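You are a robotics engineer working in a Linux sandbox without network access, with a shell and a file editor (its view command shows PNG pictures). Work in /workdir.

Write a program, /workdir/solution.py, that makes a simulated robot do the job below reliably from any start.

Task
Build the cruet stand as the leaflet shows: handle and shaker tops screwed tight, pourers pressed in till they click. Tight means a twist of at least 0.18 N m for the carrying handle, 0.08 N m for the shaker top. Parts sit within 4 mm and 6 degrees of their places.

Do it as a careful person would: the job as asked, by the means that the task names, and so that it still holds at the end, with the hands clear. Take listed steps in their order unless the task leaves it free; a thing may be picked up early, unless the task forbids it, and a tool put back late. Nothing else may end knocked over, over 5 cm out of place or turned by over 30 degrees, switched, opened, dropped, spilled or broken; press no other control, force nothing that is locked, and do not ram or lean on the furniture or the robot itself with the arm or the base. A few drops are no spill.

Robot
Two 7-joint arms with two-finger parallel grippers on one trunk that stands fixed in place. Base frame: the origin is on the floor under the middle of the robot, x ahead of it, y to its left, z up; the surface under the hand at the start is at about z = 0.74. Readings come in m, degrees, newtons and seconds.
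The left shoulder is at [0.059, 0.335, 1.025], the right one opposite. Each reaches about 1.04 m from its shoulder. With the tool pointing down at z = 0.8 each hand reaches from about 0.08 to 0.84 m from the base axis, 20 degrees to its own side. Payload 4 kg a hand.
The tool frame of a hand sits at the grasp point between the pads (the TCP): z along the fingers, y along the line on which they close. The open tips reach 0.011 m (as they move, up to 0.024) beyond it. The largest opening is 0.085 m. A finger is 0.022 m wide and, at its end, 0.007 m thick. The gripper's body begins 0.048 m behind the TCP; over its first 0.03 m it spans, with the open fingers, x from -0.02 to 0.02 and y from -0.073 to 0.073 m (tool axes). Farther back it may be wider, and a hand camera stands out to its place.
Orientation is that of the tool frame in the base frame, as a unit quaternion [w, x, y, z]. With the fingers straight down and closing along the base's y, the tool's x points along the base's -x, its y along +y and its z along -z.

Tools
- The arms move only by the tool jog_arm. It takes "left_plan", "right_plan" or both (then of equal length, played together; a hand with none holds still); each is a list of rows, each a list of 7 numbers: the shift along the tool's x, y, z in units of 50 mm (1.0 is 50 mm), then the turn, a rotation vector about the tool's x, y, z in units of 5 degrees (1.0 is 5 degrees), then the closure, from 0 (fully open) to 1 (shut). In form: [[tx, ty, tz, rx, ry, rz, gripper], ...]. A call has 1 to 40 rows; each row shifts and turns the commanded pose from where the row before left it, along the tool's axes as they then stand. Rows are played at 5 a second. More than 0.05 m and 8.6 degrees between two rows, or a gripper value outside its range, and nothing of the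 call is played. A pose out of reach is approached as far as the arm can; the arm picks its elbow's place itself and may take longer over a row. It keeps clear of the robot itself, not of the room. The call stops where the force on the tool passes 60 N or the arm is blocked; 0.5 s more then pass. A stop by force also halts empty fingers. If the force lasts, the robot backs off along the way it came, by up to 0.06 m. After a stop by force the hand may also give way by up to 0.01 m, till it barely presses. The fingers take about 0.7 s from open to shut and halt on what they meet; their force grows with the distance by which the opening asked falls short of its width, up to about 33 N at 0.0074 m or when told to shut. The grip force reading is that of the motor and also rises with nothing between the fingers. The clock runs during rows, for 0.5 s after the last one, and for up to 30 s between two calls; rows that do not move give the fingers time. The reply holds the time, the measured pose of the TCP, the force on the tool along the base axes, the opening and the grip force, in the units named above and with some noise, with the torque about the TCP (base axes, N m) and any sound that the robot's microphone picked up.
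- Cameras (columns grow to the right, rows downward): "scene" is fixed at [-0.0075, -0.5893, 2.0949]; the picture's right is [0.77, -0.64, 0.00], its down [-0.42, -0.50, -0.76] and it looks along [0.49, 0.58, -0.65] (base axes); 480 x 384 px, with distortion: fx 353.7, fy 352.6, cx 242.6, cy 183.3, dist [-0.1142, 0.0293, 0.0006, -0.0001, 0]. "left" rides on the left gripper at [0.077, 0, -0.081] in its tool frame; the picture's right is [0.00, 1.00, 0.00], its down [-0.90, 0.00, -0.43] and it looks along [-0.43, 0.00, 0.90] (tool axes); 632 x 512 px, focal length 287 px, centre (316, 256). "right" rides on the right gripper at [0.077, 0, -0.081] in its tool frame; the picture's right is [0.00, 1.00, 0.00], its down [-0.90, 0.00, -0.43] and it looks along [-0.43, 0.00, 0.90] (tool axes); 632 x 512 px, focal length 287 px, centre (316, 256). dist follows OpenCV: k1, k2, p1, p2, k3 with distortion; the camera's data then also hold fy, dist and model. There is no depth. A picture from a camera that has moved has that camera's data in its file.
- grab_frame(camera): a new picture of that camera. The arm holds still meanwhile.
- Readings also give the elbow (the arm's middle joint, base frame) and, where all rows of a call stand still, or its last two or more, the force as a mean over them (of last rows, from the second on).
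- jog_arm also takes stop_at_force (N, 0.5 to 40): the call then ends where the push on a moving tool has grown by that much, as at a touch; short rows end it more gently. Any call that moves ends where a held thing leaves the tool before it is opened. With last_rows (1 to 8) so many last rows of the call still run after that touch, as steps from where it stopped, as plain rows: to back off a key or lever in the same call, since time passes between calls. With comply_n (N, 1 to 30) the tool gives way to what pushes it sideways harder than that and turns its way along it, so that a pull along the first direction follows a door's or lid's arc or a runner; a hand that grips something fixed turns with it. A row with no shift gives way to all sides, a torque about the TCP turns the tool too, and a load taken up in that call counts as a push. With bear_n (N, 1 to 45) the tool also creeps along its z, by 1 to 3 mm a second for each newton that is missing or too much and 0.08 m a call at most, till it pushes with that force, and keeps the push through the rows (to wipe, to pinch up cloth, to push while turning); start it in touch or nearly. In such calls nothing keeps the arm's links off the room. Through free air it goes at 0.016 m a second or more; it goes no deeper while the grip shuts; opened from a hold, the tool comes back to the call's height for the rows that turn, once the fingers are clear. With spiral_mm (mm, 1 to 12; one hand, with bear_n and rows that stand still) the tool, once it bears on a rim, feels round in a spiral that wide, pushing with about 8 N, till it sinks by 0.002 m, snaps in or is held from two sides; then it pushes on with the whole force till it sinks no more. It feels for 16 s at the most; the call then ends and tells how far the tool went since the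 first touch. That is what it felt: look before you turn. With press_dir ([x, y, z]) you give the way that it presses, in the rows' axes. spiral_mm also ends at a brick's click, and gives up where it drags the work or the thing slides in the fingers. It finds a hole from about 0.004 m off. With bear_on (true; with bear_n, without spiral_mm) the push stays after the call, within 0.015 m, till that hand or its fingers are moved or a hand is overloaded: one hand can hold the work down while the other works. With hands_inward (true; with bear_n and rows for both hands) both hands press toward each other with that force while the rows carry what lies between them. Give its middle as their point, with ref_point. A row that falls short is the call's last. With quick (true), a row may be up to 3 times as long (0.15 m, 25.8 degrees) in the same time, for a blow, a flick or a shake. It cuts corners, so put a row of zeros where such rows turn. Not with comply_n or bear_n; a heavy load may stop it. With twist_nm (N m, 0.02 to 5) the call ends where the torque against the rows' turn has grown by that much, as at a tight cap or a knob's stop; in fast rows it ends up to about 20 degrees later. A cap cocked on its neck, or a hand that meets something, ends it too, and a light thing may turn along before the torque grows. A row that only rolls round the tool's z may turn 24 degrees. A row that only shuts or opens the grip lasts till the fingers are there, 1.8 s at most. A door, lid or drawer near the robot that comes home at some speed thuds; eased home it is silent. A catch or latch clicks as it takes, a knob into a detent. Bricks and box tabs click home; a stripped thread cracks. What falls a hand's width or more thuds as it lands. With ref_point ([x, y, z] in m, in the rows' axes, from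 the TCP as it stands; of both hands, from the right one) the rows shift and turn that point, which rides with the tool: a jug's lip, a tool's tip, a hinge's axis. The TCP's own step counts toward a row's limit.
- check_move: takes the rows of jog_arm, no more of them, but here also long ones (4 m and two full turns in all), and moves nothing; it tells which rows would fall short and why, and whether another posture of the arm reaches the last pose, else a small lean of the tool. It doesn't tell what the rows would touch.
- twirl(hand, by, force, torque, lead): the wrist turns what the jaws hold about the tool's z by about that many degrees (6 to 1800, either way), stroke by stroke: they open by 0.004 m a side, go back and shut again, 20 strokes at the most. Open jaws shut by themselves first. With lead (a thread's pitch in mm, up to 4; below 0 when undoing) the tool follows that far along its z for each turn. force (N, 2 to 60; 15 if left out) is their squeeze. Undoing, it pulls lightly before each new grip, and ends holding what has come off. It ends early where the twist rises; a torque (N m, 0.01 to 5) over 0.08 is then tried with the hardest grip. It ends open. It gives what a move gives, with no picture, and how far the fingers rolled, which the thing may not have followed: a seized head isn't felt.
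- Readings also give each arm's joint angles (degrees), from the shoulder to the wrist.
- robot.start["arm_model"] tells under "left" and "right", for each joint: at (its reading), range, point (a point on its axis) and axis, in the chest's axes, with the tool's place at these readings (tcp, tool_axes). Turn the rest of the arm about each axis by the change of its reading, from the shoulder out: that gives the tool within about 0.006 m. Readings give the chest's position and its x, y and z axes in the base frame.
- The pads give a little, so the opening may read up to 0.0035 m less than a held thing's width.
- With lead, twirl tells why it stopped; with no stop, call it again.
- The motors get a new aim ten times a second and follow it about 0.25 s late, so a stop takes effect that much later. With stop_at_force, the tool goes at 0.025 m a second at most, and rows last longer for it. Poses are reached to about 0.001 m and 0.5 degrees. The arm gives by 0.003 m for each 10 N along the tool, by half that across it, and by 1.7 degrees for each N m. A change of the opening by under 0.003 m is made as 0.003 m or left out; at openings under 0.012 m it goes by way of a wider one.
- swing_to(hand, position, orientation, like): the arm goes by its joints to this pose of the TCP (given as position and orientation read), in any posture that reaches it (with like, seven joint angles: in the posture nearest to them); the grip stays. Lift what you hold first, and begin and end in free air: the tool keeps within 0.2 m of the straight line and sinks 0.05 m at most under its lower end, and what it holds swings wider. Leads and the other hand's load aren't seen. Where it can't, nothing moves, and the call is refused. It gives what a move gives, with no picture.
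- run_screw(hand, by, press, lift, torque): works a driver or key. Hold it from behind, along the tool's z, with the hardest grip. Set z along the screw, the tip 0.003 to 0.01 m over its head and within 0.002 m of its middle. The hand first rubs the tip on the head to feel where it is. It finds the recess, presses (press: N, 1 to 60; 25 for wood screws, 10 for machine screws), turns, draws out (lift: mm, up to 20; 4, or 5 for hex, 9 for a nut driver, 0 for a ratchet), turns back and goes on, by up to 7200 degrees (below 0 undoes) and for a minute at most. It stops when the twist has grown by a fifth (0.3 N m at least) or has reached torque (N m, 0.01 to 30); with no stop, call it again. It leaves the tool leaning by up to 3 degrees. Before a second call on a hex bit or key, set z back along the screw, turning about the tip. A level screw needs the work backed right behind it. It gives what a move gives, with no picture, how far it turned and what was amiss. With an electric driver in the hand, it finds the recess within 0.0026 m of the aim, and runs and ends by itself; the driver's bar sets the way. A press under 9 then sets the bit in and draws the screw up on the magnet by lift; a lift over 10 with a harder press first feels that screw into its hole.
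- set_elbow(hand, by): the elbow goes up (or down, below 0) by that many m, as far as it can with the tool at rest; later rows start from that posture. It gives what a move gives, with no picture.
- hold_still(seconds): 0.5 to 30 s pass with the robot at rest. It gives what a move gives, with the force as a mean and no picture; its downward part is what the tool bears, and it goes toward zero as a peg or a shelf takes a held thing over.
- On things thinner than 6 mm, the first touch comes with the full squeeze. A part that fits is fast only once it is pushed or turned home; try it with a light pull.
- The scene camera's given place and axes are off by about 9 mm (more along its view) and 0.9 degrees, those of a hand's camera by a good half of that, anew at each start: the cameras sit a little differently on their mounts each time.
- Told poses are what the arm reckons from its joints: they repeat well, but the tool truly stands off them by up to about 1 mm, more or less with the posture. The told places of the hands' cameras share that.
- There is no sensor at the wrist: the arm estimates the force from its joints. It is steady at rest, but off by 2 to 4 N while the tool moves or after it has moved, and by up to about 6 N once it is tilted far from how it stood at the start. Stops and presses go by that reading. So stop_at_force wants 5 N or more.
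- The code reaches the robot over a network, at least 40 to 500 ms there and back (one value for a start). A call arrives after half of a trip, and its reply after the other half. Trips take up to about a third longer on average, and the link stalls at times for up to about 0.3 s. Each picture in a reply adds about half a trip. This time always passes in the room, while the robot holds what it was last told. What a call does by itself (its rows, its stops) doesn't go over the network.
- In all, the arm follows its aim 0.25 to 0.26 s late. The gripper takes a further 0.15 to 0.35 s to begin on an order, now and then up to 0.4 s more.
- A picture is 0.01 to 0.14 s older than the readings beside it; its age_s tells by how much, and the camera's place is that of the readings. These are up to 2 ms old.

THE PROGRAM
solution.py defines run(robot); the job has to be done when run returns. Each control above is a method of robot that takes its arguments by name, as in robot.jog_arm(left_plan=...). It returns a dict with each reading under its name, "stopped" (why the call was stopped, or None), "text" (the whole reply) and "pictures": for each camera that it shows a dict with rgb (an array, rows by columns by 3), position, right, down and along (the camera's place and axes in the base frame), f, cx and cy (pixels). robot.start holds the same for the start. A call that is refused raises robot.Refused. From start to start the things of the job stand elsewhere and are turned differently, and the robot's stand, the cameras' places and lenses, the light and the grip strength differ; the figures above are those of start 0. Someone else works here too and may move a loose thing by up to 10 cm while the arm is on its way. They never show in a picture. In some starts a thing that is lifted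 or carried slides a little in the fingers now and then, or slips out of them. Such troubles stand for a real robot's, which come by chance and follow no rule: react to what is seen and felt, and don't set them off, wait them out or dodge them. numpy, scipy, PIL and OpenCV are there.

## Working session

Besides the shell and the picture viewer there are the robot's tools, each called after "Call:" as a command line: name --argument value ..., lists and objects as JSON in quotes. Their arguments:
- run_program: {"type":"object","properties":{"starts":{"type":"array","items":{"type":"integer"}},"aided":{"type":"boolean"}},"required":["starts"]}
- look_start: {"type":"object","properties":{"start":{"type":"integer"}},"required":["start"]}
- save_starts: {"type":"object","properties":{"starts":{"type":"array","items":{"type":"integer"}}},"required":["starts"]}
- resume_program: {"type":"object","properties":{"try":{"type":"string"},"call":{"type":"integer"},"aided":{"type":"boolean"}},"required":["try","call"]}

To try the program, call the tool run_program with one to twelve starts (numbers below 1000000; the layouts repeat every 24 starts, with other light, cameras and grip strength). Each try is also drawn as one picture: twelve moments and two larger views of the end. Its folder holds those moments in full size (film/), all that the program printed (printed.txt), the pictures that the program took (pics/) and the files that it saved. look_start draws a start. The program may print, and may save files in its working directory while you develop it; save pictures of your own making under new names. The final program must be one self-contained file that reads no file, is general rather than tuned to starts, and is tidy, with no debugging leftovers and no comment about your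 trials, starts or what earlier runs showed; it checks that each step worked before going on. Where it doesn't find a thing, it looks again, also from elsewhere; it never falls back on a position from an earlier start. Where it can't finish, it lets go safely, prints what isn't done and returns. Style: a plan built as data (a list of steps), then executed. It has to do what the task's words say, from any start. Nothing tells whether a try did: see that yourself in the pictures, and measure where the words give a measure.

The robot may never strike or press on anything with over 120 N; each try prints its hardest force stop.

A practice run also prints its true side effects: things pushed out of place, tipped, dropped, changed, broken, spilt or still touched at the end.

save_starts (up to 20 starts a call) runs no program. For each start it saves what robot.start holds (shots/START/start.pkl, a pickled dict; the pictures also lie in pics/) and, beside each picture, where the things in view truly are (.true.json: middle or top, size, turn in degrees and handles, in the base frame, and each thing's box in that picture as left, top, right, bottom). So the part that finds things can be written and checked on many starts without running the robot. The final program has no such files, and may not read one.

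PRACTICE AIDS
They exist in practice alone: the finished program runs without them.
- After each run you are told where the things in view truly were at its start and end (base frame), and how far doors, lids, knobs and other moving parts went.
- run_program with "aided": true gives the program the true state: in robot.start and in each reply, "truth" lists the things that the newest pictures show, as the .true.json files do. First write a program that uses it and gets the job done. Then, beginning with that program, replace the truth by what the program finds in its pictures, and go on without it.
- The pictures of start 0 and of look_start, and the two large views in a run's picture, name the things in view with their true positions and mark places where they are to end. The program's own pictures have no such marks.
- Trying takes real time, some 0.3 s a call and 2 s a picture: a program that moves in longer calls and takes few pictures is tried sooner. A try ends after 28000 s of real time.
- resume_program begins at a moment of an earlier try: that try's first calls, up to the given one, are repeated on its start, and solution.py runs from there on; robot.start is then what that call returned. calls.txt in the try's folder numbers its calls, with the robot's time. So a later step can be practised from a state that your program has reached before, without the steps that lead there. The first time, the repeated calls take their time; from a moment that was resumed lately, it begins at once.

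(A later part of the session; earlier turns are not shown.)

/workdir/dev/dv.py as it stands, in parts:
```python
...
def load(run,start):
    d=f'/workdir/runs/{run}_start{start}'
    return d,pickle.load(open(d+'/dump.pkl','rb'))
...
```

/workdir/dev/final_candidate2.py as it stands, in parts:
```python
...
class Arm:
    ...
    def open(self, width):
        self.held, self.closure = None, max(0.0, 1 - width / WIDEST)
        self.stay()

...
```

Call:
run_program --starts '[392,393,394,395,396,397,398,399,400,401,402,403]'

```text
start 392: the program ran to its end; ended at 1741 s after 936 calls; force stops 0; side effects: none; picture: runs/037_start392/film.png
truly, at the start (base frame, m): cruet stand middle [0.644, -0.015, 0.774], turned -5.0 degrees; holed rail middle [0.561, 0.232, 0.774], turned -88.0 degrees; green oil cruet middle [0.678, -0.295, 0.806], turned -90.0 degrees; brown vinegar cruet middle [0.678, -0.205, 0.806], turned -90.0 degrees; white salt shaker middle [0.71, -0.399, 0.756], turned 0.0 degrees; black pepper shaker middle [0.529, -0.213, 0.783], turned -53.0 degrees; blue toothpick pot middle [0.605, -0.2, 0.783], turned -56.0 degrees; carrying handle middle [0.662, 0.11, 0.753], turned 85.0 degrees; pourer middle [0.682, 0.084, 0.75], turned -36.0 degrees; pourer middle [0.671, 0.237, 0.772], turned -88.0 degrees; shaker top middle [0.541, -0.154, 0.758], turned -1.0 degrees; shaker top middle [0.546, -0.288, 0.758], turned 128.0 degrees; white cruet board middle [0.6, -0.25, 0.745], turned -90.0 degrees; red drying board middle [0.616, 0.235, 0.756], turned -88.0 degrees; cruet stand leaflet middle [0.869, 0.097, 0.873], turned -89.0 degrees
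truly, at the end (base frame, m): cruet stand middle [0.42, -0.001, 0.774], turned 177.0 degrees; holed rail middle [0.419, -0.001, 0.788], turned 176.0 degrees; green oil cruet middle [0.465, -0.029, 0.812], turned -47.0 degrees; brown vinegar cruet middle [0.371, -0.025, 0.812], turned -103.0 degrees; white salt shaker middle [0.474, 0.03, 0.789], turned 90.0 degrees; black pepper shaker middle [0.368, 0.037, 0.789], turned 87.0 degrees; blue toothpick pot middle [0.422, 0.035, 0.789], turned 95.0 degrees; carrying handle middle [0.419, -0.027, 0.855], turned 109.0 degrees; pourer middle [0.371, -0.025, 0.882], turned 26.0 degrees; pourer middle [0.465, -0.029, 0.882], turned 178.0 degrees; shaker top middle [0.474, 0.03, 0.823], turned 62.0 degrees; shaker top middle [0.368, 0.037, 0.823], turned -138.0 degrees; white cruet board middle [0.6, -0.25, 0.745], turned -90.0 degrees; blue saucer middle [0.52, -0.6, 0.758], turned -90.0 degrees; glass holder middle [0.64, -0.597, 0.775], turned -90.0 degrees
The cruet stand is built.

start 393: the program ran to its end; ended at 1587 s after 959 calls; force stops 0; side effects: none; picture: runs/037_start393/film.png
truly, at the start (base frame, m): cruet stand middle [0.601, -0.067, 0.774], turned 45.0 degrees; holed rail middle [0.595, 0.18, 0.774], turned -90.0 degrees; green oil cruet middle [0.747, -0.341, 0.806], turned 72.0 degrees; brown vinegar cruet middle [0.753, -0.253, 0.806], turned 72.0 degrees; white salt shaker middle [0.618, -0.439, 0.756], turned 179.0 degrees; black pepper shaker middle [0.669, -0.202, 0.783], turned 12.0 degrees; blue toothpick pot middle [0.565, -0.333, 0.783], turned -75.0 degrees; carrying handle middle [0.71, 0.185, 0.772], turned -112.0 degrees; pourer middle [0.705, 0.24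, 0.772], turned -90.0 degrees; pourer middle [0.582, 0.075, 0.75], turned 81.0 degrees; shaker top middle [0.658, -0.35, 0.758], turned 97.0 degrees; shaker top middle [0.602, -0.241, 0.758], turned -107.0 degrees; red drying board middle [0.65, 0.18, 0.756], turned -90.0 degrees; white cruet board middle [0.65, -0.3, 0.745], turned -90.0 degrees
truly, at the end (base frame, m): cruet stand middle [0.418, 0.0, 0.774], turned 180.0 degrees; holed rail middle [0.417, 0.0, 0.788], turned 179.0 degrees; green oil cruet middle [0.464, -0.026, 0.812], turned 32.0 degrees; brown vinegar cruet middle [0.37, -0.026, 0.812], turned 61.0 degrees; white salt shaker middle [0.47, 0.034, 0.789], turned 108.0 degrees; black pepper shaker middle [0.367, 0.035, 0.789], turned -138.0 degrees; blue toothpick pot middle [0.418, 0.035, 0.789], turned 59.0 degrees; carrying handle middle [0.417, -0.026, 0.855], turned -102.0 degrees; pourer middle [0.464, -0.026, 0.882], turned -95.0 degrees; pourer middle [0.37, -0.026, 0.882], turned -139.0 degrees; shaker top middle [0.367, 0.035, 0.823], turned -169.0 degrees; shaker top middle [0.47, 0.034, 0.823], turned 6.0 degrees; white cruet board middle [0.65, -0.3, 0.745], turned -90.0 degrees
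truly, parts that move: cake box back wall turns from 90 (shut) to 0 (open) degrees: -0 at the start, -0 to -0 on the way, -0 at the end; cake box lid turns from 90 (shut) to 0 (open) degrees: 0 at the start, 0 to 0 on the way, 0 at the end; cake box left lid wing turns from 90 (shut) to 0 (open) degrees: 0 at the start, 0 to 0 on the way, 0 at the end; cake box right lid wing turns from 90 (shut) to 0 (open) degrees: 0 at the start, 0 to 0 on the way, 0 at the end; cake box lid flap turns from 90 (shut) to 0 (open) degrees: 0 at the start, 0 to 0 on the way, 0 at the end
The cruet stand is built.

start 394: the program ran to its end; ended at 1684 s after 914 calls; force stops 0; side effects: none; picture: runs/037_start394/film.png
truly, at the start (base frame, m): cruet stand middle [0.639, -0.02, 0.774], turned -79.0 degrees; holed rail middle [0.57, 0.215, 0.774], turned -87.0 degrees; green oil cruet middle [0.795, -0.319, 0.762], turned 90.0 degrees; brown vinegar cruet middle [0.717, -0.236, 0.806], turned -146.0 degrees; white salt shaker middle [0.5, -0.221, 0.783], turned -127.0 degrees; black pepper shaker middle [0.703, -0.118, 0.762], turned 2.0 degrees; blue toothpick pot middle [0.592, -0.184, 0.783], turned -85.0 degrees; carrying handle middle [0.686, 0.125, 0.764], turned -155.0 degrees; pourer middle [0.677, 0.28, 0.772], turned -87.0 degrees; pourer middle [0.68, 0.22, 0.772], turned -87.0 degrees; shaker top middle [0.598, -0.231, 0.758], turned -111.0 degrees; shaker top middle [0.525, -0.29, 0.758], turned -90.0 degrees; white cruet board middle [0.6, -0.25, 0.745], turned -90.0 degrees; red drying board middle [0.625, 0.217, 0.756], turned -87.0 degrees; blue saucer middle [0.52, -0.6, 0.758], turned -90.0 degrees
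truly, at the end (base frame, m): cruet stand middle [0.422, 0.0, 0.774], turned 178.0 degrees; holed rail middle [0.422, 0.0, 0.788], turned 178.0 degrees; green oil cruet middle [0.471, -0.029, 0.812], turned -128.0 degrees; brown vinegar cruet middle [0.373, -0.025, 0.812], turned -176.0 degrees; white salt shaker middle [0.475, 0.032, 0.789], turned 9.0 degrees; black pepper shaker middle [0.372, 0.035, 0.789], turned -157.0 degrees; blue toothpick pot middle [0.424, 0.036, 0.789], turned -86.0 degrees; carrying handle middle [0.422, -0.026, 0.855], turned -123.0 degrees; pourer middle [0.471, -0.029, 0.882], turned -166.0 degrees; pourer middle [0.373, -0.025, 0.882], turned -148.0 degrees; shaker top middle [0.372, 0.035, 0.823], turned -19.0 degrees; shaker top middle [0.475, 0.032, 0.823], turned 36.0 degrees; white cruet board middle [0.6, -0.25, 0.745], turned -90.0 degrees; blue saucer middle [0.52, -0.6, 0.758], turned -90.0 degrees; glass holder middle [0.64, -0.597, 0.775], turned -90.0 degrees
truly, parts that move: cake box left lid wing turns from 90 (shut) to 0 (open) degrees: 0 at the start, 0 to 0 on the way, 0 at the end; cake box lid turns from 90 (shut) to 0 (open) degrees: 0 at the start, 0 to 0 on the way, 0 at the end; cake box right lid wing turns from 90 (shut) to 0 (open) degrees: 0 at the start, 0 to 0 on the way, 0 at the end; cake box lid flap turns from 90 (shut) to 0 (open) degrees: 0 at the start, 0 to 0 on the way, 0 at the end
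The cruet stand is built.

start 395: the program ran to its end; ended at 1595 s after 986 calls; force stops 0; side effects: none; picture: runs/037_start395/film.png
truly, at the start (base frame, m): cruet stand middle [0.651, -0.009, 0.774], turned 163.0 degrees; holed rail middle [0.589, 0.234, 0.774], turned -89.0 degrees; green oil cruet middle [0.69, -0.429, 0.762], turned -5.0 degrees; brown vinegar cruet middle [0.788, -0.074, 0.763], turned -2.0 degrees; white salt shaker middle [0.744, -0.218, 0.783], turned -112.0 degrees; black pepper shaker middle [0.686, -0.178, 0.783], turned -165.0 degrees; blue toothpick pot middle [0.667, -0.232, 0.783], turned -8.0 degrees; carrying handle middle [0.721, 0.174, 0.772], turned 24.0 degrees; pourer middle [0.698, 0.296, 0.772], turned -89.0 degrees; pourer middle [0.576, 0.111, 0.75], turned -110.0 degrees; shaker top middle [0.612, -0.21, 0.758], turned 32.0 degrees; shaker top middle [0.575, -0.29, 0.758], turned -90.0 degrees; white cruet board middle [0.65, -0.25, 0.745], turned -90.0 degrees; red drying board middle [0.644, 0.235, 0.756], turned -89.0 degrees; blue saucer middle [0.57, -0.6, 0.758], turned -90.0 degrees; glass holder middle [0.69, -0.597, 0.775], turned -90.0 degrees
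truly, at the end (base frame, m): cruet stand middle [0.421, 0.001, 0.774], turned 178.0 degrees; holed rail middle [0.421, 0.001, 0.788], turned 178.0 degrees; green oil cruet middle [0.468, -0.026, 0.812], turned -143.0 degrees; brown vinegar cruet middle [0.371, -0.024, 0.812], turned 68.0 degrees; white salt shaker middle [0.475, 0.033, 0.789], turned 54.0 degrees; black pepper shaker middle [0.37, 0.038, 0.789], turned -25.0 degrees; blue toothpick pot middle [0.422, 0.036, 0.789], turned 172.0 degrees; carrying handle middle [0.42, -0.025, 0.855], turned 86.0 degrees; pourer middle [0.468, -0.026, 0.882], turned -73.0 degrees; pourer middle [0.371, -0.024, 0.882], turned 21.0 degrees; shaker top middle [0.37, 0.038, 0.823], turned 128.0 degrees; shaker top middle [0.475, 0.033, 0.823], turned 1.0 degrees; white cruet board middle [0.65, -0.25, 0.745], turned -90.0 degrees; blue saucer middle [0.57, -0.6, 0.758], turned -90.0 degrees
The cruet stand is built.

start 396: the program ran to its end; ended at 1829 s after 928 calls; force stops 0; side effects: none; picture: runs/037_start396/film.png
truly, at the start (base frame, m): cruet stand middle [0.65, -0.02, 0.774], turned -91.0 degrees; holed rail middle [0.645, 0.23, 0.774], turned -90.0 degrees; green oil cruet middle [0.895, -0.348, 0.762], turned -94.0 degrees; brown vinegar cruet middle [0.778, -0.205, 0.806], turned -90.0 degrees; white salt shaker middle [0.7, -0.315, 0.783], turned -90.0 degrees; black pepper shaker middle [0.719, -0.191, 0.783], turned -129.0 degrees; blue toothpick pot middle [0.677, -0.248, 0.783], turned -123.0 degrees; carrying handle middle [0.743, 0.201, 0.772], turned -107.0 degrees; pourer middle [0.559, 0.104, 0.75], turned 58.0 degrees; shaker top middle [0.649, -0.166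, 0.758], turned 134.0 degrees; shaker top middle [0.64, -0.301, 0.758], turned 175.0 degrees; white cruet board middle [0.7, -0.25, 0.745], turned -90.0 degrees; blue saucer middle [0.62, -0.6, 0.758], turned -90.0 degrees; glass holder middle [0.74, -0.597, 0.775], turned -90.0 degrees; white serving board middle [0.715, -0.6, 0.745], turned -90.0 degrees; red drying board middle [0.7, 0.23, 0.756], turned -90.0 degrees
truly, at the end (base frame, m): cruet stand middle [0.423, 0.0, 0.774], turned 175.0 degrees; holed rail middle [0.424, 0.0, 0.788], turned 175.0 degrees; green oil cruet middle [0.469, -0.03, 0.812], turned 82.0 degrees; brown vinegar cruet middle [0.373, -0.022, 0.812], turned -91.0 degrees; white salt shaker middle [0.479, 0.029, 0.789], turned -50.0 degrees; black pepper shaker middle [0.375, 0.039, 0.789], turned 101.0 degrees; blue toothpick pot middle [0.427, 0.035, 0.789], turned 56.0 degrees; carrying handle middle [0.421, -0.026, 0.855], turned -122.0 degrees; pourer middle [0.469, -0.03, 0.882], turned -32.0 degrees; pourer middle [0.373, -0.022, 0.882], turned 72.0 degrees; shaker top middle [0.375, 0.039, 0.823], turned -146.0 degrees; shaker top middle [0.479, 0.029, 0.823], turned -70.0 degrees
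truly, parts that move: cake box back wall turns from 90 (shut) to 0 (open) degrees: -0 at the start, -0 to -0 on the way, -0 at the end; cake box lid turns from 90 (shut) to 0 (open) degrees: 0 at the start, 0 to 0 on the way, 0 at the end; cake box left lid wing turns from 90 (shut) to 0 (open) degrees: 0 at the start, 0 to 0 on the way, 0 at the end; cake box right lid wing turns from 90 (shut) to 0 (open) degrees: 0 at the start, 0 to 0 on the way, 0 at the end; cake box lid flap turns from 90 (shut) to 0 (open) degrees: 0 at the start, 0 to 0 on the way, 0 at the end
The cruet stand is built.

start 397: the program ran to its end; ended at 1105 s after 541 calls; force stops 0; side effects: none; picture: runs/037_start397/film.png
truly, at the start (base frame, m): cruet stand middle [0.592, -0.029, 0.774], turned 108.0 degrees; holed rail middle [0.595, 0.23, 0.774], turned -90.0 degrees; green oil cruet middle [0.757, -0.284, 0.806], turned 32.0 degrees; brown vinegar cruet middle [0.767, -0.156, 0.806], turned -64.0 degrees; white salt shaker middle [0.662, -0.32, 0.783], turned 65.0 degrees; black pepper shaker middle [0.682, -0.175, 0.783], turned -149.0 degrees; blue toothpick pot middle [0.624, -0.228, 0.783], turned -148.0 degrees; carrying handle middle [0.686, 0.258, 0.772], turned -100.0 degrees; pourer middle [0.638, 0.119, 0.75], turned 83.0 degrees; pourer middle [0.7, 0.122, 0.75], turned 65.0 degrees; shaker top middle [0.567, -0.198, 0.758], turned 117.0 degrees; shaker top middle [0.591, -0.295, 0.758], turned -8.0 degrees; white cruet board middle [0.648, -0.252, 0.745], turned -91.0 degrees; red drying board middle [0.65, 0.23, 0.756], turned -90.0 degrees
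truly, at the end (base frame, m): cruet stand middle [0.419, 0.0, 0.774], turned 179.0 degrees; holed rail middle [0.418, 0.001, 0.788], turned 179.0 degrees; green oil cruet middle [0.466, -0.027, 0.812], turned -177.0 degrees; brown vinegar cruet middle [0.37, -0.025, 0.812], turned -63.0 degrees; white salt shaker middle [0.662, -0.32, 0.783], turned 65.0 degrees; black pepper shaker middle [0.682, -0.175, 0.783], turned -149.0 degrees; blue toothpick pot middle [0.624, -0.228, 0.783], turned -148.0 degrees; carrying handle middle [0.418, -0.026, 0.855], turned -122.0 degrees; pourer middle [0.587, 0.089, 0.75], turned 112.0 degrees; pourer middle [0.466, -0.027, 0.882], turned -70.0 degrees; shaker top middle [0.567, -0.198, 0.758], turned 117.0 degrees; shaker top middle [0.591, -0.295, 0.758], turned -8.0 degrees; white cruet board middle [0.648, -0.252, 0.745], turned -91.0 degrees; blue saucer middle [0.57, -0.6, 0.758], turned -90.0 degrees
vinegar pourer: something is in the fingers' way
vinegar pourer: something is in the fingers' way
vinegar pourer: something is in the fingers' way
vinegar pourer: something is in the fingers' way
vinegar pourer: something is in the fingers' way
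Not done: set in (vinegar pourer), press pourer (vinegar pourer), set in (salt shaker), set in (pepper shaker), set in (salt top), screw top (salt top), set in (pepper top), screw top (pepper top), set in (toothpick pot)

start 398: the program ran to its end; ended at 1874 s after 988 calls; force stops 0; side effects: none; picture: runs/037_start398/film.png
truly, at the start (base frame, m): cruet stand middle [0.69, -0.066, 0.774], turned -138.0 degrees; holed rail middle [0.595, 0.18, 0.774], turned -90.0 degrees; green oil cruet middle [0.74, -0.367, 0.806], turned 46.0 degrees; brown vinegar cruet middle [0.829, -0.326, 0.762], turned 89.0 degrees; white salt shaker middle [0.639, -0.387, 0.783], turned 56.0 degrees; black pepper shaker middle [0.617, -0.206, 0.783], turned 160.0 degrees; blue toothpick pot middle [0.602, -0.281, 0.783], turned 140.0 degrees; carrying handle middle [0.761, 0.07, 0.754], turned -58.0 degrees; pourer middle [0.641, 0.075, 0.75], turned 90.0 degrees; pourer middle [0.705, 0.18, 0.772], turned -90.0 degrees; shaker top middle [0.556, -0.22, 0.758], turned 55.0 degrees; shaker top middle [0.555, -0.341, 0.758], turned -89.0 degrees; red drying board middle [0.65, 0.18, 0.756], turned -90.0 degrees; white cruet board middle [0.63, -0.3, 0.745], turned -89.0 degrees; cruet stand leaflet middle [0.918, 0.025, 0.873], turned -92.0 degrees
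truly, at the end (base frame, m): cruet stand middle [0.421, -0.001, 0.774], turned 178.0 degrees; holed rail middle [0.42, -0.002, 0.788], turned 178.0 degrees; green oil cruet middle [0.468, -0.031, 0.812], turned 34.0 degrees; brown vinegar cruet middle [0.371, -0.027, 0.812], turned -68.0 degrees; white salt shaker middle [0.474, 0.03, 0.789], turned 149.0 degrees; black pepper shaker middle [0.369, 0.034, 0.789], turned -7.0 degrees; blue toothpick pot middle [0.421, 0.035, 0.789], turned 155.0 degrees; carrying handle middle [0.42, -0.027, 0.855], turned 20.0 degrees; pourer middle [0.371, -0.027, 0.882], turned 168.0 degrees; pourer middle [0.468, -0.031, 0.882], turned 176.0 degrees; shaker top middle [0.369, 0.034, 0.823], turned -168.0 degrees; shaker top middle [0.474, 0.03, 0.823], turned 33.0 degrees; white cruet board middle [0.63, -0.3, 0.745], turned -89.0 degrees
The cruet stand is built.

start 399: the program ran to its end; ended at 1484 s after 922 calls; force stops 0; side effects: none; picture: runs/037_start399/film.png
truly, at the start (base frame, m): cruet stand middle [0.598, 0.038, 0.774], turned -23.0 degrees; holed rail middle [0.545, 0.28, 0.774], turned -90.0 degrees; green oil cruet middle [0.797, -0.274, 0.762], turned 96.0 degrees; brown vinegar cruet middle [0.678, -0.155, 0.806], turned -90.0 degrees; white salt shaker middle [0.568, -0.294, 0.783], turned 134.0 degrees; black pepper shaker middle [0.618, -0.112, 0.783], turned 5.0 degrees; blue toothpick pot middle [0.638, -0.229, 0.783], turned 1.0 degrees; carrying handle middle [0.651, 0.256, 0.772], turned 69.0 degrees; pourer middle [0.655, 0.34, 0.772], turned -90.0 degrees; pourer middle [0.521, 0.168, 0.75], turned 88.0 degrees; shaker top middle [0.582, -0.226, 0.758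], turned -62.0 degrees; shaker top middle [0.513, -0.223, 0.758], turned 169.0 degrees; red drying board middle [0.6, 0.28, 0.756], turned -90.0 degrees; white cruet board middle [0.6, -0.2, 0.745], turned -90.0 degrees; cruet stand leaflet middle [0.866, 0.152, 0.873], turned -93.0 degrees
truly, at the end (base frame, m): cruet stand middle [0.422, 0.0, 0.774], turned 176.0 degrees; holed rail middle [0.422, 0.0, 0.788], turned 175.0 degrees; green oil cruet middle [0.468, -0.03, 0.812], turned 125.0 degrees; brown vinegar cruet middle [0.372, -0.022, 0.812], turned -53.0 degrees; white salt shaker middle [0.476, 0.03, 0.789], turned 43.0 degrees; black pepper shaker middle [0.372, 0.038, 0.789], turned -158.0 degrees; blue toothpick pot middle [0.426, 0.035, 0.789], turned 167.0 degrees; carrying handle middle [0.42, -0.026, 0.855], turned 65.0 degrees; pourer middle [0.468, -0.03, 0.882], turned -95.0 degrees; pourer middle [0.372, -0.022, 0.882], turned -19.0 degrees; shaker top middle [0.372, 0.038, 0.823], turned 108.0 degrees; shaker top middle [0.476, 0.03, 0.823], turned -57.0 degrees; blue saucer middle [0.52, -0.55, 0.758], turned -90.0 degrees; white cruet board middle [0.6, -0.2, 0.745], turned -90.0 degrees; red drying board middle [0.6, 0.28, 0.756], turned -90.0 degrees; glass holder middle [0.64, -0.547, 0.775], turned -90.0 degrees
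The cruet stand is built.

start 400: the program ran to its end; ended at 1673 s after 906 calls; force stops 0; side effects: none; picture: runs/037_start400/film.png
truly, at the start (base frame, m): cruet stand middle [0.549, -0.033, 0.774], turned -1.0 degrees; holed rail middle [0.545, 0.23, 0.774], turned -90.0 degrees; green oil cruet middle [0.674, -0.322, 0.806], turned 25.0 degrees; brown vinegar cruet middle [0.693, -0.22, 0.806], turned -68.0 degrees; white salt shaker middle [0.6, -0.315, 0.783], turned -90.0 degrees; black pepper shaker middle [0.627, -0.203, 0.783], turned -117.0 degrees; blue toothpick pot middle [0.508, -0.151, 0.783], turned -179.0 degrees; carrying handle middle [0.678, 0.179, 0.772], turned 150.0 degrees; pourer middle [0.655, 0.29, 0.772], turned -90.0 degrees; pourer middle [0.679, 0.116, 0.75], turned -100.0 degrees; shaker top middle [0.563, -0.21, 0.758], turned -42.0 degrees; shaker top middle [0.541, -0.308, 0.758], turned 92.0 degrees; white cruet board middle [0.6, -0.25, 0.745], turned -90.0 degrees; red drying board middle [0.6, 0.23, 0.756], turned -90.0 degrees
truly, at the end (base frame, m): cruet stand middle [0.421, 0.0, 0.774], turned 177.0 degrees; holed rail middle [0.42, 0.0, 0.788], turned 177.0 degrees; green oil cruet middle [0.467, -0.03, 0.812], turned -52.0 degrees; brown vinegar cruet middle [0.371, -0.024, 0.812], turned -67.0 degrees; white salt shaker middle [0.475, 0.031, 0.789], turned -31.0 degrees; black pepper shaker middle [0.369, 0.036, 0.789], turned 72.0 degrees; blue toothpick pot middle [0.423, 0.035, 0.789], turned -132.0 degrees; carrying handle middle [0.42, -0.026, 0.855], turned -137.0 degrees; pourer middle [0.467, -0.03, 0.882], turned -48.0 degrees; pourer middle [0.371, -0.024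, 0.882], turned -160.0 degrees; shaker top middle [0.369, 0.036, 0.823], turned 47.0 degrees; white cruet board middle [0.6, -0.25, 0.745], turned -90.0 degrees; blue saucer middle [0.52, -0.6, 0.758], turned -90.0 degrees; red drying board middle [0.6, 0.23, 0.756], turned -90.0 degrees; glass holder middle [0.64, -0.597, 0.775], turned -90.0 degrees
truly, parts that move: cake box back wall turns from 90 (shut) to 0 (open) degrees: -0 at the start, -0 to -0 on the way, -0 at the end; cake box lid turns from 90 (shut) to 0 (open) degrees: 0 at the start, 0 to 0 on the way, 0 at the end; cake box left lid wing turns from 90 (shut) to 0 (open) degrees: 0 at the start, 0 to 0 on the way, 0 at the end; cake box right lid wing turns from 90 (shut) to 0 (open) degrees: 0 at the start, 0 to 0 on the way, 0 at the end; cake box lid flap turns from 90 (shut) to 0 (open) degrees: 0 at the start, 0 to 0 on the way, 0 at the end
The cruet stand is built.

start 401: the program ran to its end; ended at 1797 s after 972 calls; force stops 0; side effects: none; picture: runs/037_start401/film.png
truly, at the start (base frame, m): cruet stand middle [0.642, -0.062, 0.774], turned -142.0 degrees; holed rail middle [0.545, 0.18, 0.774], turned -90.0 degrees; green oil cruet middle [0.703, -0.334, 0.806], turned 161.0 degrees; brown vinegar cruet middle [0.684, -0.217, 0.806], turned -117.0 degrees; white salt shaker middle [0.636, -0.446, 0.756], turned -179.0 degrees; black pepper shaker middle [0.562, -0.347, 0.783], turned 32.0 degrees; blue toothpick pot middle [0.519, -0.277, 0.783], turned 43.0 degrees; carrying handle middle [0.683, 0.133, 0.772], turned -59.0 degrees; pourer middle [0.655, 0.24, 0.772], turned -90.0 degrees; pourer middle [0.673, 0.068, 0.75], turned 63.0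 degrees; shaker top middle [0.514, -0.21, 0.758], turned 156.0 degrees; shaker top middle [0.622, -0.33, 0.758], turned 171.0 degrees; white cruet board middle [0.6, -0.3, 0.745], turned -90.0 degrees; red drying board middle [0.6, 0.18, 0.756], turned -90.0 degrees; cruet stand leaflet middle [0.859, 0.051, 0.873], turned -89.0 degrees; glass holder middle [0.64, -0.647, 0.775], turned -90.0 degrees
truly, at the end (base frame, m): cruet stand middle [0.421, -0.001, 0.774], turned 175.0 degrees; holed rail middle [0.42, 0.0, 0.788], turned 175.0 degrees; green oil cruet middle [0.466, -0.03, 0.812], turned -175.0 degrees; brown vinegar cruet middle [0.37, -0.022, 0.812], turned -145.0 degrees; white salt shaker middle [0.474, 0.029, 0.789], turned -10.0 degrees; black pepper shaker middle [0.37, 0.038, 0.789], turned -72.0 degrees; blue toothpick pot middle [0.424, 0.035, 0.789], turned 114.0 degrees; carrying handle middle [0.418, -0.027, 0.855], turned -102.0 degrees; pourer middle [0.466, -0.03, 0.882], turned -76.0 degrees; pourer middle [0.37, -0.022, 0.882], turned 120.0 degrees; shaker top middle [0.474, 0.029, 0.823], turned -90.0 degrees; shaker top middle [0.37, 0.038, 0.823], turned -48.0 degrees; white cruet board middle [0.6, -0.3, 0.745], turned -90.0 degrees; blue saucer middle [0.52, -0.65, 0.758], turned -90.0 degrees
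The cruet stand is built.

start 402: the program ran to its end; ended at 1569 s after 960 calls; force stops 0; side effects: none; picture: runs/037_start402/film.png
truly, at the start (base frame, m): cruet stand middle [0.665, 0.053, 0.774], turned -51.0 degrees; holed rail middle [0.595, 0.28, 0.774], turned -90.0 degrees; green oil cruet middle [0.823, -0.369, 0.762], turned -176.0 degrees; brown vinegar cruet middle [0.766, -0.143, 0.806], turned 47.0 degrees; white salt shaker middle [0.667, -0.281, 0.783], turned -61.0 degrees; black pepper shaker middle [0.65, -0.135, 0.783], turned -90.0 degrees; blue toothpick pot middle [0.571, -0.18, 0.783], turned 128.0 degrees; carrying handle middle [0.717, 0.185, 0.764], turned -88.0 degrees; pourer middle [0.705, 0.34, 0.772], turned -90.0 degrees; pourer middle [0.705, 0.28, 0.772], turned -90.0 degrees; shaker top middle [0.557, -0.12, 0.758], turned -41.0 degrees; shaker top middle [0.575, -0.24, 0.758], turned -90.0 degrees; white cruet board middle [0.65, -0.2, 0.745], turned -90.0 degrees; red drying board middle [0.65, 0.28, 0.756], turned -90.0 degrees; blue saucer middle [0.57, -0.55, 0.758], turned -90.0 degrees; glass holder middle [0.69, -0.547, 0.775], turned -90.0 degrees
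truly, at the end (base frame, m): cruet stand middle [0.42, 0.0, 0.774], turned 179.0 degrees; holed rail middle [0.42, 0.0, 0.788], turned 178.0 degrees; green oil cruet middle [0.466, -0.027, 0.812], turned 127.0 degrees; brown vinegar cruet middle [0.37, -0.025, 0.812], turned 43.0 degrees; white salt shaker middle [0.473, 0.032, 0.789], turned 118.0 degrees; black pepper shaker middle [0.368, 0.036, 0.789], turned 116.0 degrees; blue toothpick pot middle [0.421, 0.036, 0.789], turned -98.0 degrees; carrying handle middle [0.419, -0.026, 0.855], turned 109.0 degrees; pourer middle [0.37, -0.025, 0.882], turned 176.0 degrees; pourer middle [0.466, -0.027, 0.882], turned -167.0 degrees; shaker top middle [0.473, 0.032, 0.823], turned 94.0 degrees; shaker top middle [0.368, 0.036, 0.823], turned 11.0 degrees; blue saucer middle [0.57, -0.55, 0.758], turned -90.0 degrees; white cruet board middle [0.65, -0.2, 0.745], turned -90.0 degrees
The cruet stand is built.

start 403: the program ran to its end; ended at 1458 s after 891 calls; force stops 0; side effects: none; picture: runs/037_start403/film.png
truly, at the start (base frame, m): cruet stand middle [0.64, 0.037, 0.774], turned -78.0 degrees; holed rail middle [0.607, 0.284, 0.774], turned -89.0 degrees; green oil cruet middle [0.652, -0.272, 0.806], turned -143.0 degrees; brown vinegar cruet middle [0.759, -0.118, 0.806], turned 173.0 degrees; white salt shaker middle [0.724, -0.352, 0.756], turned 179.0 degrees; black pepper shaker middle [0.657, -0.192, 0.783], turned 124.0 degrees; blue toothpick pot middle [0.576, -0.102, 0.783], turned 105.0 degrees; carrying handle middle [0.741, 0.232, 0.772], turned -129.0 degrees; pourer middle [0.716, 0.345, 0.772], turned -89.0 degrees; pourer middle [0.717, 0.285,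 0.772], turned -89.0 degrees; shaker top middle [0.653, -0.128, 0.758], turned 96.0 degrees; shaker top middle [0.583, -0.249, 0.758], turned 178.0 degrees; white cruet board middle [0.65, -0.2, 0.745], turned -90.0 degrees; red drying board middle [0.662, 0.284, 0.756], turned -89.0 degrees
truly, at the end (base frame, m): cruet stand middle [0.419, -0.001, 0.774], turned 178.0 degrees; holed rail middle [0.419, -0.001, 0.788], turned 178.0 degrees; green oil cruet middle [0.466, -0.03, 0.812], turned -83.0 degrees; brown vinegar cruet middle [0.37, -0.027, 0.812], turned 173.0 degrees; white salt shaker middle [0.472, 0.031, 0.789], turned -121.0 degrees; black pepper shaker middle [0.37, 0.034, 0.789], turned -39.0 degrees; blue toothpick pot middle [0.421, 0.033, 0.789], turned 90.0 degrees; carrying handle middle [0.418, -0.027, 0.855], turned 105.0 degrees; pourer middle [0.466, -0.03, 0.882], turned -29.0 degrees; pourer middle [0.37, -0.027, 0.882], turned -60.0 degrees; shaker top middle [0.37, 0.034, 0.823], turned -155.0 degrees; shaker top middle [0.472, 0.031, 0.823], turned -88.0 degrees; blue saucer middle [0.57, -0.55, 0.758], turned -90.0 degrees; white cruet board middle [0.65, -0.2, 0.745], turned -90.0 degrees
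The cruet stand is built.
```

```bash
cd /workdir && cat dev/lastpics.py && python3 dev/lastpics.py 037 400 && ls runs/037_start400/film | tail -4 && cp v/a.png v/b400.png; sed -n '395,545p' runs/037_start397/calls.txt | awk '{printf "%s:%s ", $1, substr($4,1,4)}'
```

```text
import sys,glob,json,cv2,numpy as np
run=sys.argv[1]; tiles=[]
for st in sys.argv[2:]:
    d=f'/workdir/runs/{run}_start{st}'
    fs=sorted([f for f in glob.glob(d+'/pics/*.png') if '/000_' not in f],key=lambda f:int(f.split('/')[-1].split('_')[0]))
    im=cv2.imread(fs[-1]); cv2.putText(im,st,(8,24),0,.8,(0,255,255),2); tiles.append(im)
while len(tiles)%2: tiles.append(0*tiles[0])
cv2.imwrite('/workdir/v/a.png',np.vstack([np.hstack(tiles[i:i+2]) for i in range(0,len(tiles),2)]))
08_1072s.png
09_1251s.png
10_1462s.png
11_1673s.png
395:jog_ 396:jog_ 397:jog_ 398:jog_ 399:jog_ 400:jog_ 401:jog_ 402:jog_ 403:jog_ 404:jog_ 405:swin 406:swin 407:swin 408:swin 409:jog_ 410:jog_ 411:grab 412:jog_ 413:grab 414:jog_ 415:jog_ 416:jog_ 417:jog_ 418:jog_ 419:jog_ 420:jog_ 421:swin 422:swin 423:grab 424:swin 425:swin 426:grab 427:swin 428:grab 429:swin 430:swin 431:grab 432:jog_ 433:swin 434:swin 435:grab 436:swin 437:swin 438:jog_ 439:jog_ 440:grab 441:jog_ 442:grab 443:jog_ 444:jog_ 445:jog_ 446:jog_ 447:jog_ 448:jog_ 449:jog_ 450:swin 451:swin 452:grab 453:swin 454:swin 455:grab 456:swin 457:grab 458:swin 459:swin 460:grab 461:jog_ 462:swin 463:swin 464:grab 465:swin 466:swin 467:jog_ 468:jog_ 469:grab 470:jog_ 471:grab 472:jog_ 473:jog_ 474:jog_ 475:jog_ 476:jog_ 477:jog_ 478:jog_ 479:swin 480:swin 481:grab 482:swin 483:swin 484:grab 485:swin 486:grab 487:swin 488:swin 489:grab 490:jog_ 491:swin 492:swin 493:grab 494:swin 495:swin 496:jog_ 497:jog_ 498:grab 499:jog_ 500:grab 501:jog_ 502:jog_ 503:jog_ 504:jog_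 505:jog_ 506:jog_ 507:jog_ 508:swin 509:swin 510:grab 511:swin 512:swin 513:grab 514:swin 515:grab 516:swin 517:swin 518:grab 519:jog_ 520:swin 521:swin 522:grab 523:swin 524:swin 525:jog_ 526:jog_ 527:grab 528:jog_ 529:grab 530:jog_ 531:jog_ 532:jog_ 533:jog_ 534:jog_ 535:jog_ 536:jog_ 537:swin 538:swin 539:jog_ 540:swin 541:swin 
```

View /workdir/v/b400.png

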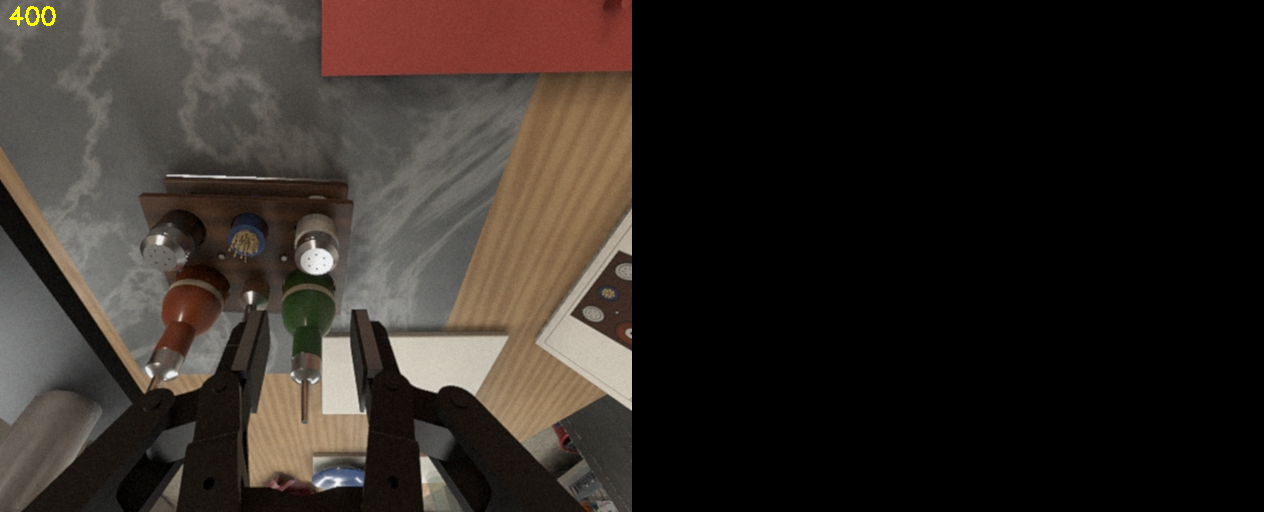

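```bash
cd /workdir && cat > dev/k5.py <<'E'
import sys,glob,json,cv2,numpy as np
d='/workdir/runs/037_start397'; P=np.array([.587,.089,.75])
calls=[int(l.split()[0]) for l in open(d+'/calls.txt') if 'grab_frame' in l]
fs=sorted([f for f in glob.glob(d+'/pics/*.png') if '/000_' not in f],key=lambda f:int(f.split('/')[-1].split('_')[0])); T=[]
for f,c in zip(fs,calls):
    if c<385 or c>472: continue
    j=json.load(open(f[:-4]+'.json')); v=P-j['position']; u=np.array([v@j['right'],v@j['down']])/(v@j['along'])*j['f']+[j['cx'],j['cy']]
    x,y=np.clip(u-70,0,[492,372]).astype(int); im=cv2.resize(cv2.imread(f)[y:y+140,x:x+140],None,fx=2,fy=2,interpolation=cv2.INTER_CUBIC)
    cv2.putText(im,f'{c} {f.split("_")[-1][0]}',(4,18),0,.6,(0,255,255),2); T.append(im); print(c,np.round(j['position'],3),np.round(j['along'],2))
while len(T)%5: T.append(0*T[0])
cv2.imwrite('/workdir/v/a.png',np.vstack([np.hstack(T[i:i+5]) for i in range(0,len(T),5)]))
E
python3 dev/k5.py; sed -n '411,422p;442,451p' runs/037_start397/calls.txt; ls runs/037_start397
```

```text
385 [ 0.541 -0.047  1.038] [-0.41  0.11 -0.9 ]
387 [ 0.528 -0.097  1.078] [-0.42  0.12 -0.9 ]
391 [ 0.556 -0.009  1.094] [-0.3 -0.3 -0.9]
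393 [0.52  0.027 1.054] [-0.3  -0.31 -0.9 ]
411 [0.713 0.198 0.892] [-0.74 -0.32 -0.59]
413 [0.715 0.143 0.858] [-0.74 -0.31 -0.6 ]
423 [0.481 0.273 0.981] [ 0.36 -0.62 -0.7 ]
426 [0.696 0.274 0.981] [-0.36 -0.62 -0.7 ]
428 [ 0.481 -0.096  0.982] [ 0.36  0.62 -0.7 ]
431 [0.374 0.089 0.982] [ 0.71 -0.   -0.7 ]
435 [0.572 0.08  1.07 ] [ 0.05  0.03 -1.  ]
440 [0.706 0.197 0.899] [-0.71 -0.32 -0.63]
442 [0.709 0.143 0.865] [-0.71 -0.32 -0.63]
452 [0.481 0.274 0.982] [ 0.36 -0.62 -0.7 ]
455 [0.695 0.273 0.981] [-0.36 -0.61 -0.7 ]
457 [ 0.481 -0.096  0.981] [ 0.36  0.62 -0.7 ]
460 [0.374 0.089 0.982] [ 0.71  0.   -0.7 ]
464 [0.572 0.08  1.07 ] [ 0.05  0.03 -1.  ]
469 [0.707 0.197 0.898] [-0.72 -0.32 -0.62]
471 [0.71  0.143 0.862] [-0.72 -0.31 -0.62]
411 847.2 s grab_frame
412 848.3 s jog_arm
413 848.4 s grab_frame
414 849.6 s jog_arm
415 850.5 s jog_arm
416 851.3 s jog_arm
417 854.1 s jog_arm
418 855.3 s jog_arm
419 856.9 s jog_arm
420 858.7 s jog_arm
421 861.3 s swing_to
422 863.9 s swing_to
442 903.9 s grab_frame
443 905.1 s jog_arm
444 906.0 s jog_arm
445 906.8 s jog_arm
446 909.6 s jog_arm
447 910.8 s jog_arm
448 912.4 s jog_arm
449 914.1 s jog_arm
450 916.8 s swing_to
451 919.3 s swing_to
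calls.txt
film
film.png
pics
printed.txt
solution.py
```

View /workdir/v/a.png

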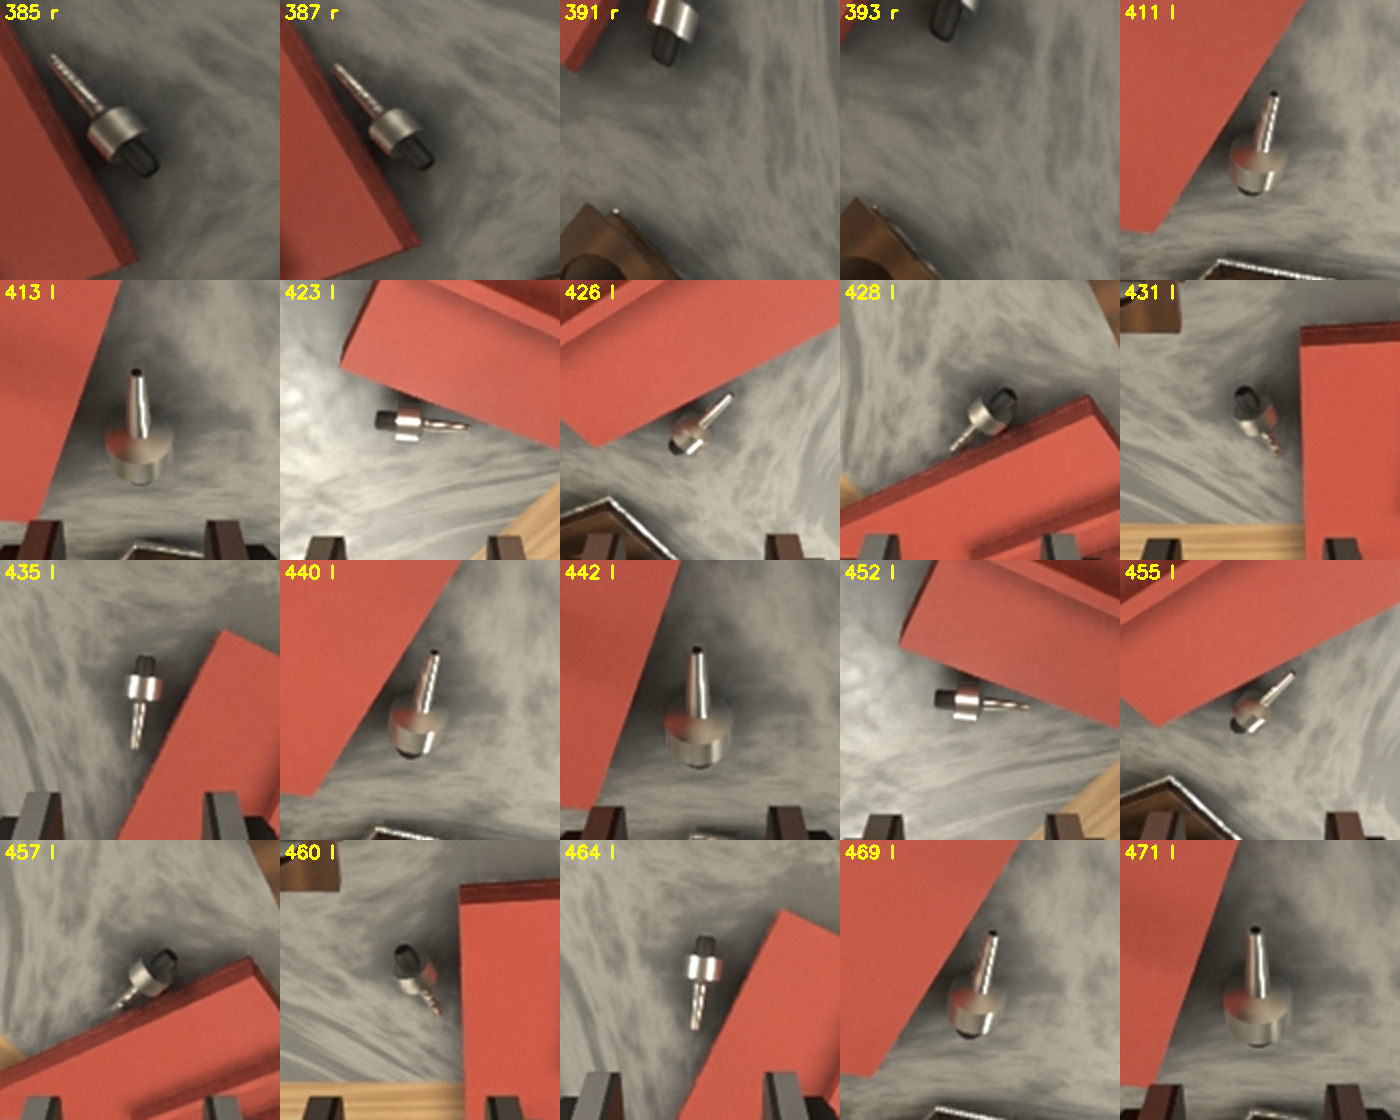

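```bash
cd /workdir && cat > solution.py <<'E'
def run(robot):
    print(robot.start["text"][:1500])
    r = robot.hold_still(seconds=1); print({k: v for k, v in r.items() if k.startswith("left")})
    robot.grab_frame(camera="left"); robot.grab_frame(camera="scene")
E
```

```text
(no output)
```

Call:
resume_program --try "037_start397" --call 418 --aided true

```text
start 397: the program ran to its end; ended at 857 s after 3 calls; force stops 0; side effects: rail board is still touched; picture: runs/038_start397/film.png
truly, at the start (base frame, m): cruet stand middle [0.592, -0.029, 0.774], turned 108.0 degrees; holed rail middle [0.595, 0.23, 0.774], turned -90.0 degrees; green oil cruet middle [0.757, -0.284, 0.806], turned 32.0 degrees; brown vinegar cruet middle [0.767, -0.156, 0.806], turned -64.0 degrees; white salt shaker middle [0.662, -0.32, 0.783], turned 65.0 degrees; black pepper shaker middle [0.682, -0.175, 0.783], turned -149.0 degrees; blue toothpick pot middle [0.624, -0.228, 0.783], turned -148.0 degrees; carrying handle middle [0.686, 0.258, 0.772], turned -100.0 degrees; pourer middle [0.638, 0.119, 0.75], turned 83.0 degrees; pourer middle [0.7, 0.122, 0.75], turned 65.0 degrees; shaker top middle [0.567, -0.198, 0.758], turned 117.0 degrees; shaker top middle [0.591, -0.295, 0.758], turned -8.0 degrees; white cruet board middle [0.648, -0.252, 0.745], turned -91.0 degrees; red drying board middle [0.65, 0.23, 0.756], turned -90.0 degrees
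truly, at the end (base frame, m): cruet stand middle [0.419, 0.0, 0.774], turned 179.0 degrees; holed rail middle [0.418, 0.001, 0.788], turned 179.0 degrees; green oil cruet middle [0.466, -0.027, 0.812], turned -177.0 degrees; brown vinegar cruet middle [0.37, -0.025, 0.812], turned -63.0 degrees; white salt shaker middle [0.662, -0.32, 0.783], turned 65.0 degrees; black pepper shaker middle [0.682, -0.175, 0.783], turned -149.0 degrees; blue toothpick pot middle [0.624, -0.228, 0.783], turned -148.0 degrees; carrying handle middle [0.418, -0.026, 0.855], turned -122.0 degrees; pourer middle [0.587, 0.089, 0.75], turned 112.0 degrees; pourer middle [0.466, -0.027, 0.882], turned -70.0 degrees; shaker top middle [0.567, -0.198, 0.758], turned 117.0 degrees; shaker top middle [0.591, -0.295, 0.758], turned -8.0 degrees; red drying board middle [0.643, 0.21, 0.756], turned -86.0 degrees; cruet stand leaflet middle [0.903, 0.115, 0.873], turned -95.0 degrees; white cruet board middle [0.648, -0.252, 0.745], turned -91.0 degrees; blue saucer middle [0.57, -0.6, 0.758], turned -90.0 degrees
time_s: 855.3
left_position: [0.5985, 0.0944, 0.7848]
left_orientation: [0.067, 0.949, 0.183, -0.248]
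left_force: [-0.6, 1.2, 1.8]
left_wrist_torque: [-0.17, -0.11, 0.36]
left_grip_width: 0.0308
left_grasp_force: 0.1
left_joint angles: [12.3, 72.2, -5.8, 36.8, -13.6, 94.0, -35.2]
left_elbow: [0.452, 0.25, 1.1539]
right_position: [0.3501, -0.4499, 1.0495]
right_orientation: [0.0, 0.501, 0.866, 0.0]
right_force: [-0.7, -0.3, -2.3]
right_wrist_torque: [0.09, -0.43, 0.18]
right_grip_width: 0.0203
right_grasp_force: 0.2
right_joint angles: [-16.8, 1.5, 6.1, 104.5, -0.2, 74.1, 142.9]
right_elbow: [0.069, -0.3389, 1.4451]
left joints allow a turn about the tool's z of: [230.0, -150.0]
chest position: [0.0001, 0.0001, 1.0248]
chest axes: [[1.0, 0.0, 0.0], [0.0, 1.0, 0.0], [0.0, 0.0, 1.0]]
stopped in row 3 (left hand): the force on the tool changed by as much as was asked; the commanded pose now lies on the row's line, as far along as the tool got
{'left_position': [0.5985, 0.0945, 0.7848], 'left_orientation': [0.067, 0.949, 0.182, -0.248], 'left_force': [-0.9, 1.2, 1.4], 'left_mean force': [-0.88, 1.26, 1.48], 'left_wrist_torque': [-0.13, -0.1, 0.35], 'left_grip_width': 0.0308, 'left_grasp_force': 0.1, 'left_joint angles': [12.3, 72.2, -5.8, 36.9, -13.6, 94.0, -35.1], 'left_elbow': [0.452, 0.25, 1.1539]}
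```

```bash
cd /workdir && cp dev/final_candidate2.py solution.py; ls -dt runs/* | head -2; ls $(ls -dt runs/* | head -1)/pics | tail
```

```text
runs/038_start397
runs/037_start398
464_left.json
464_left.png
465_scene.json
465_scene.png
```

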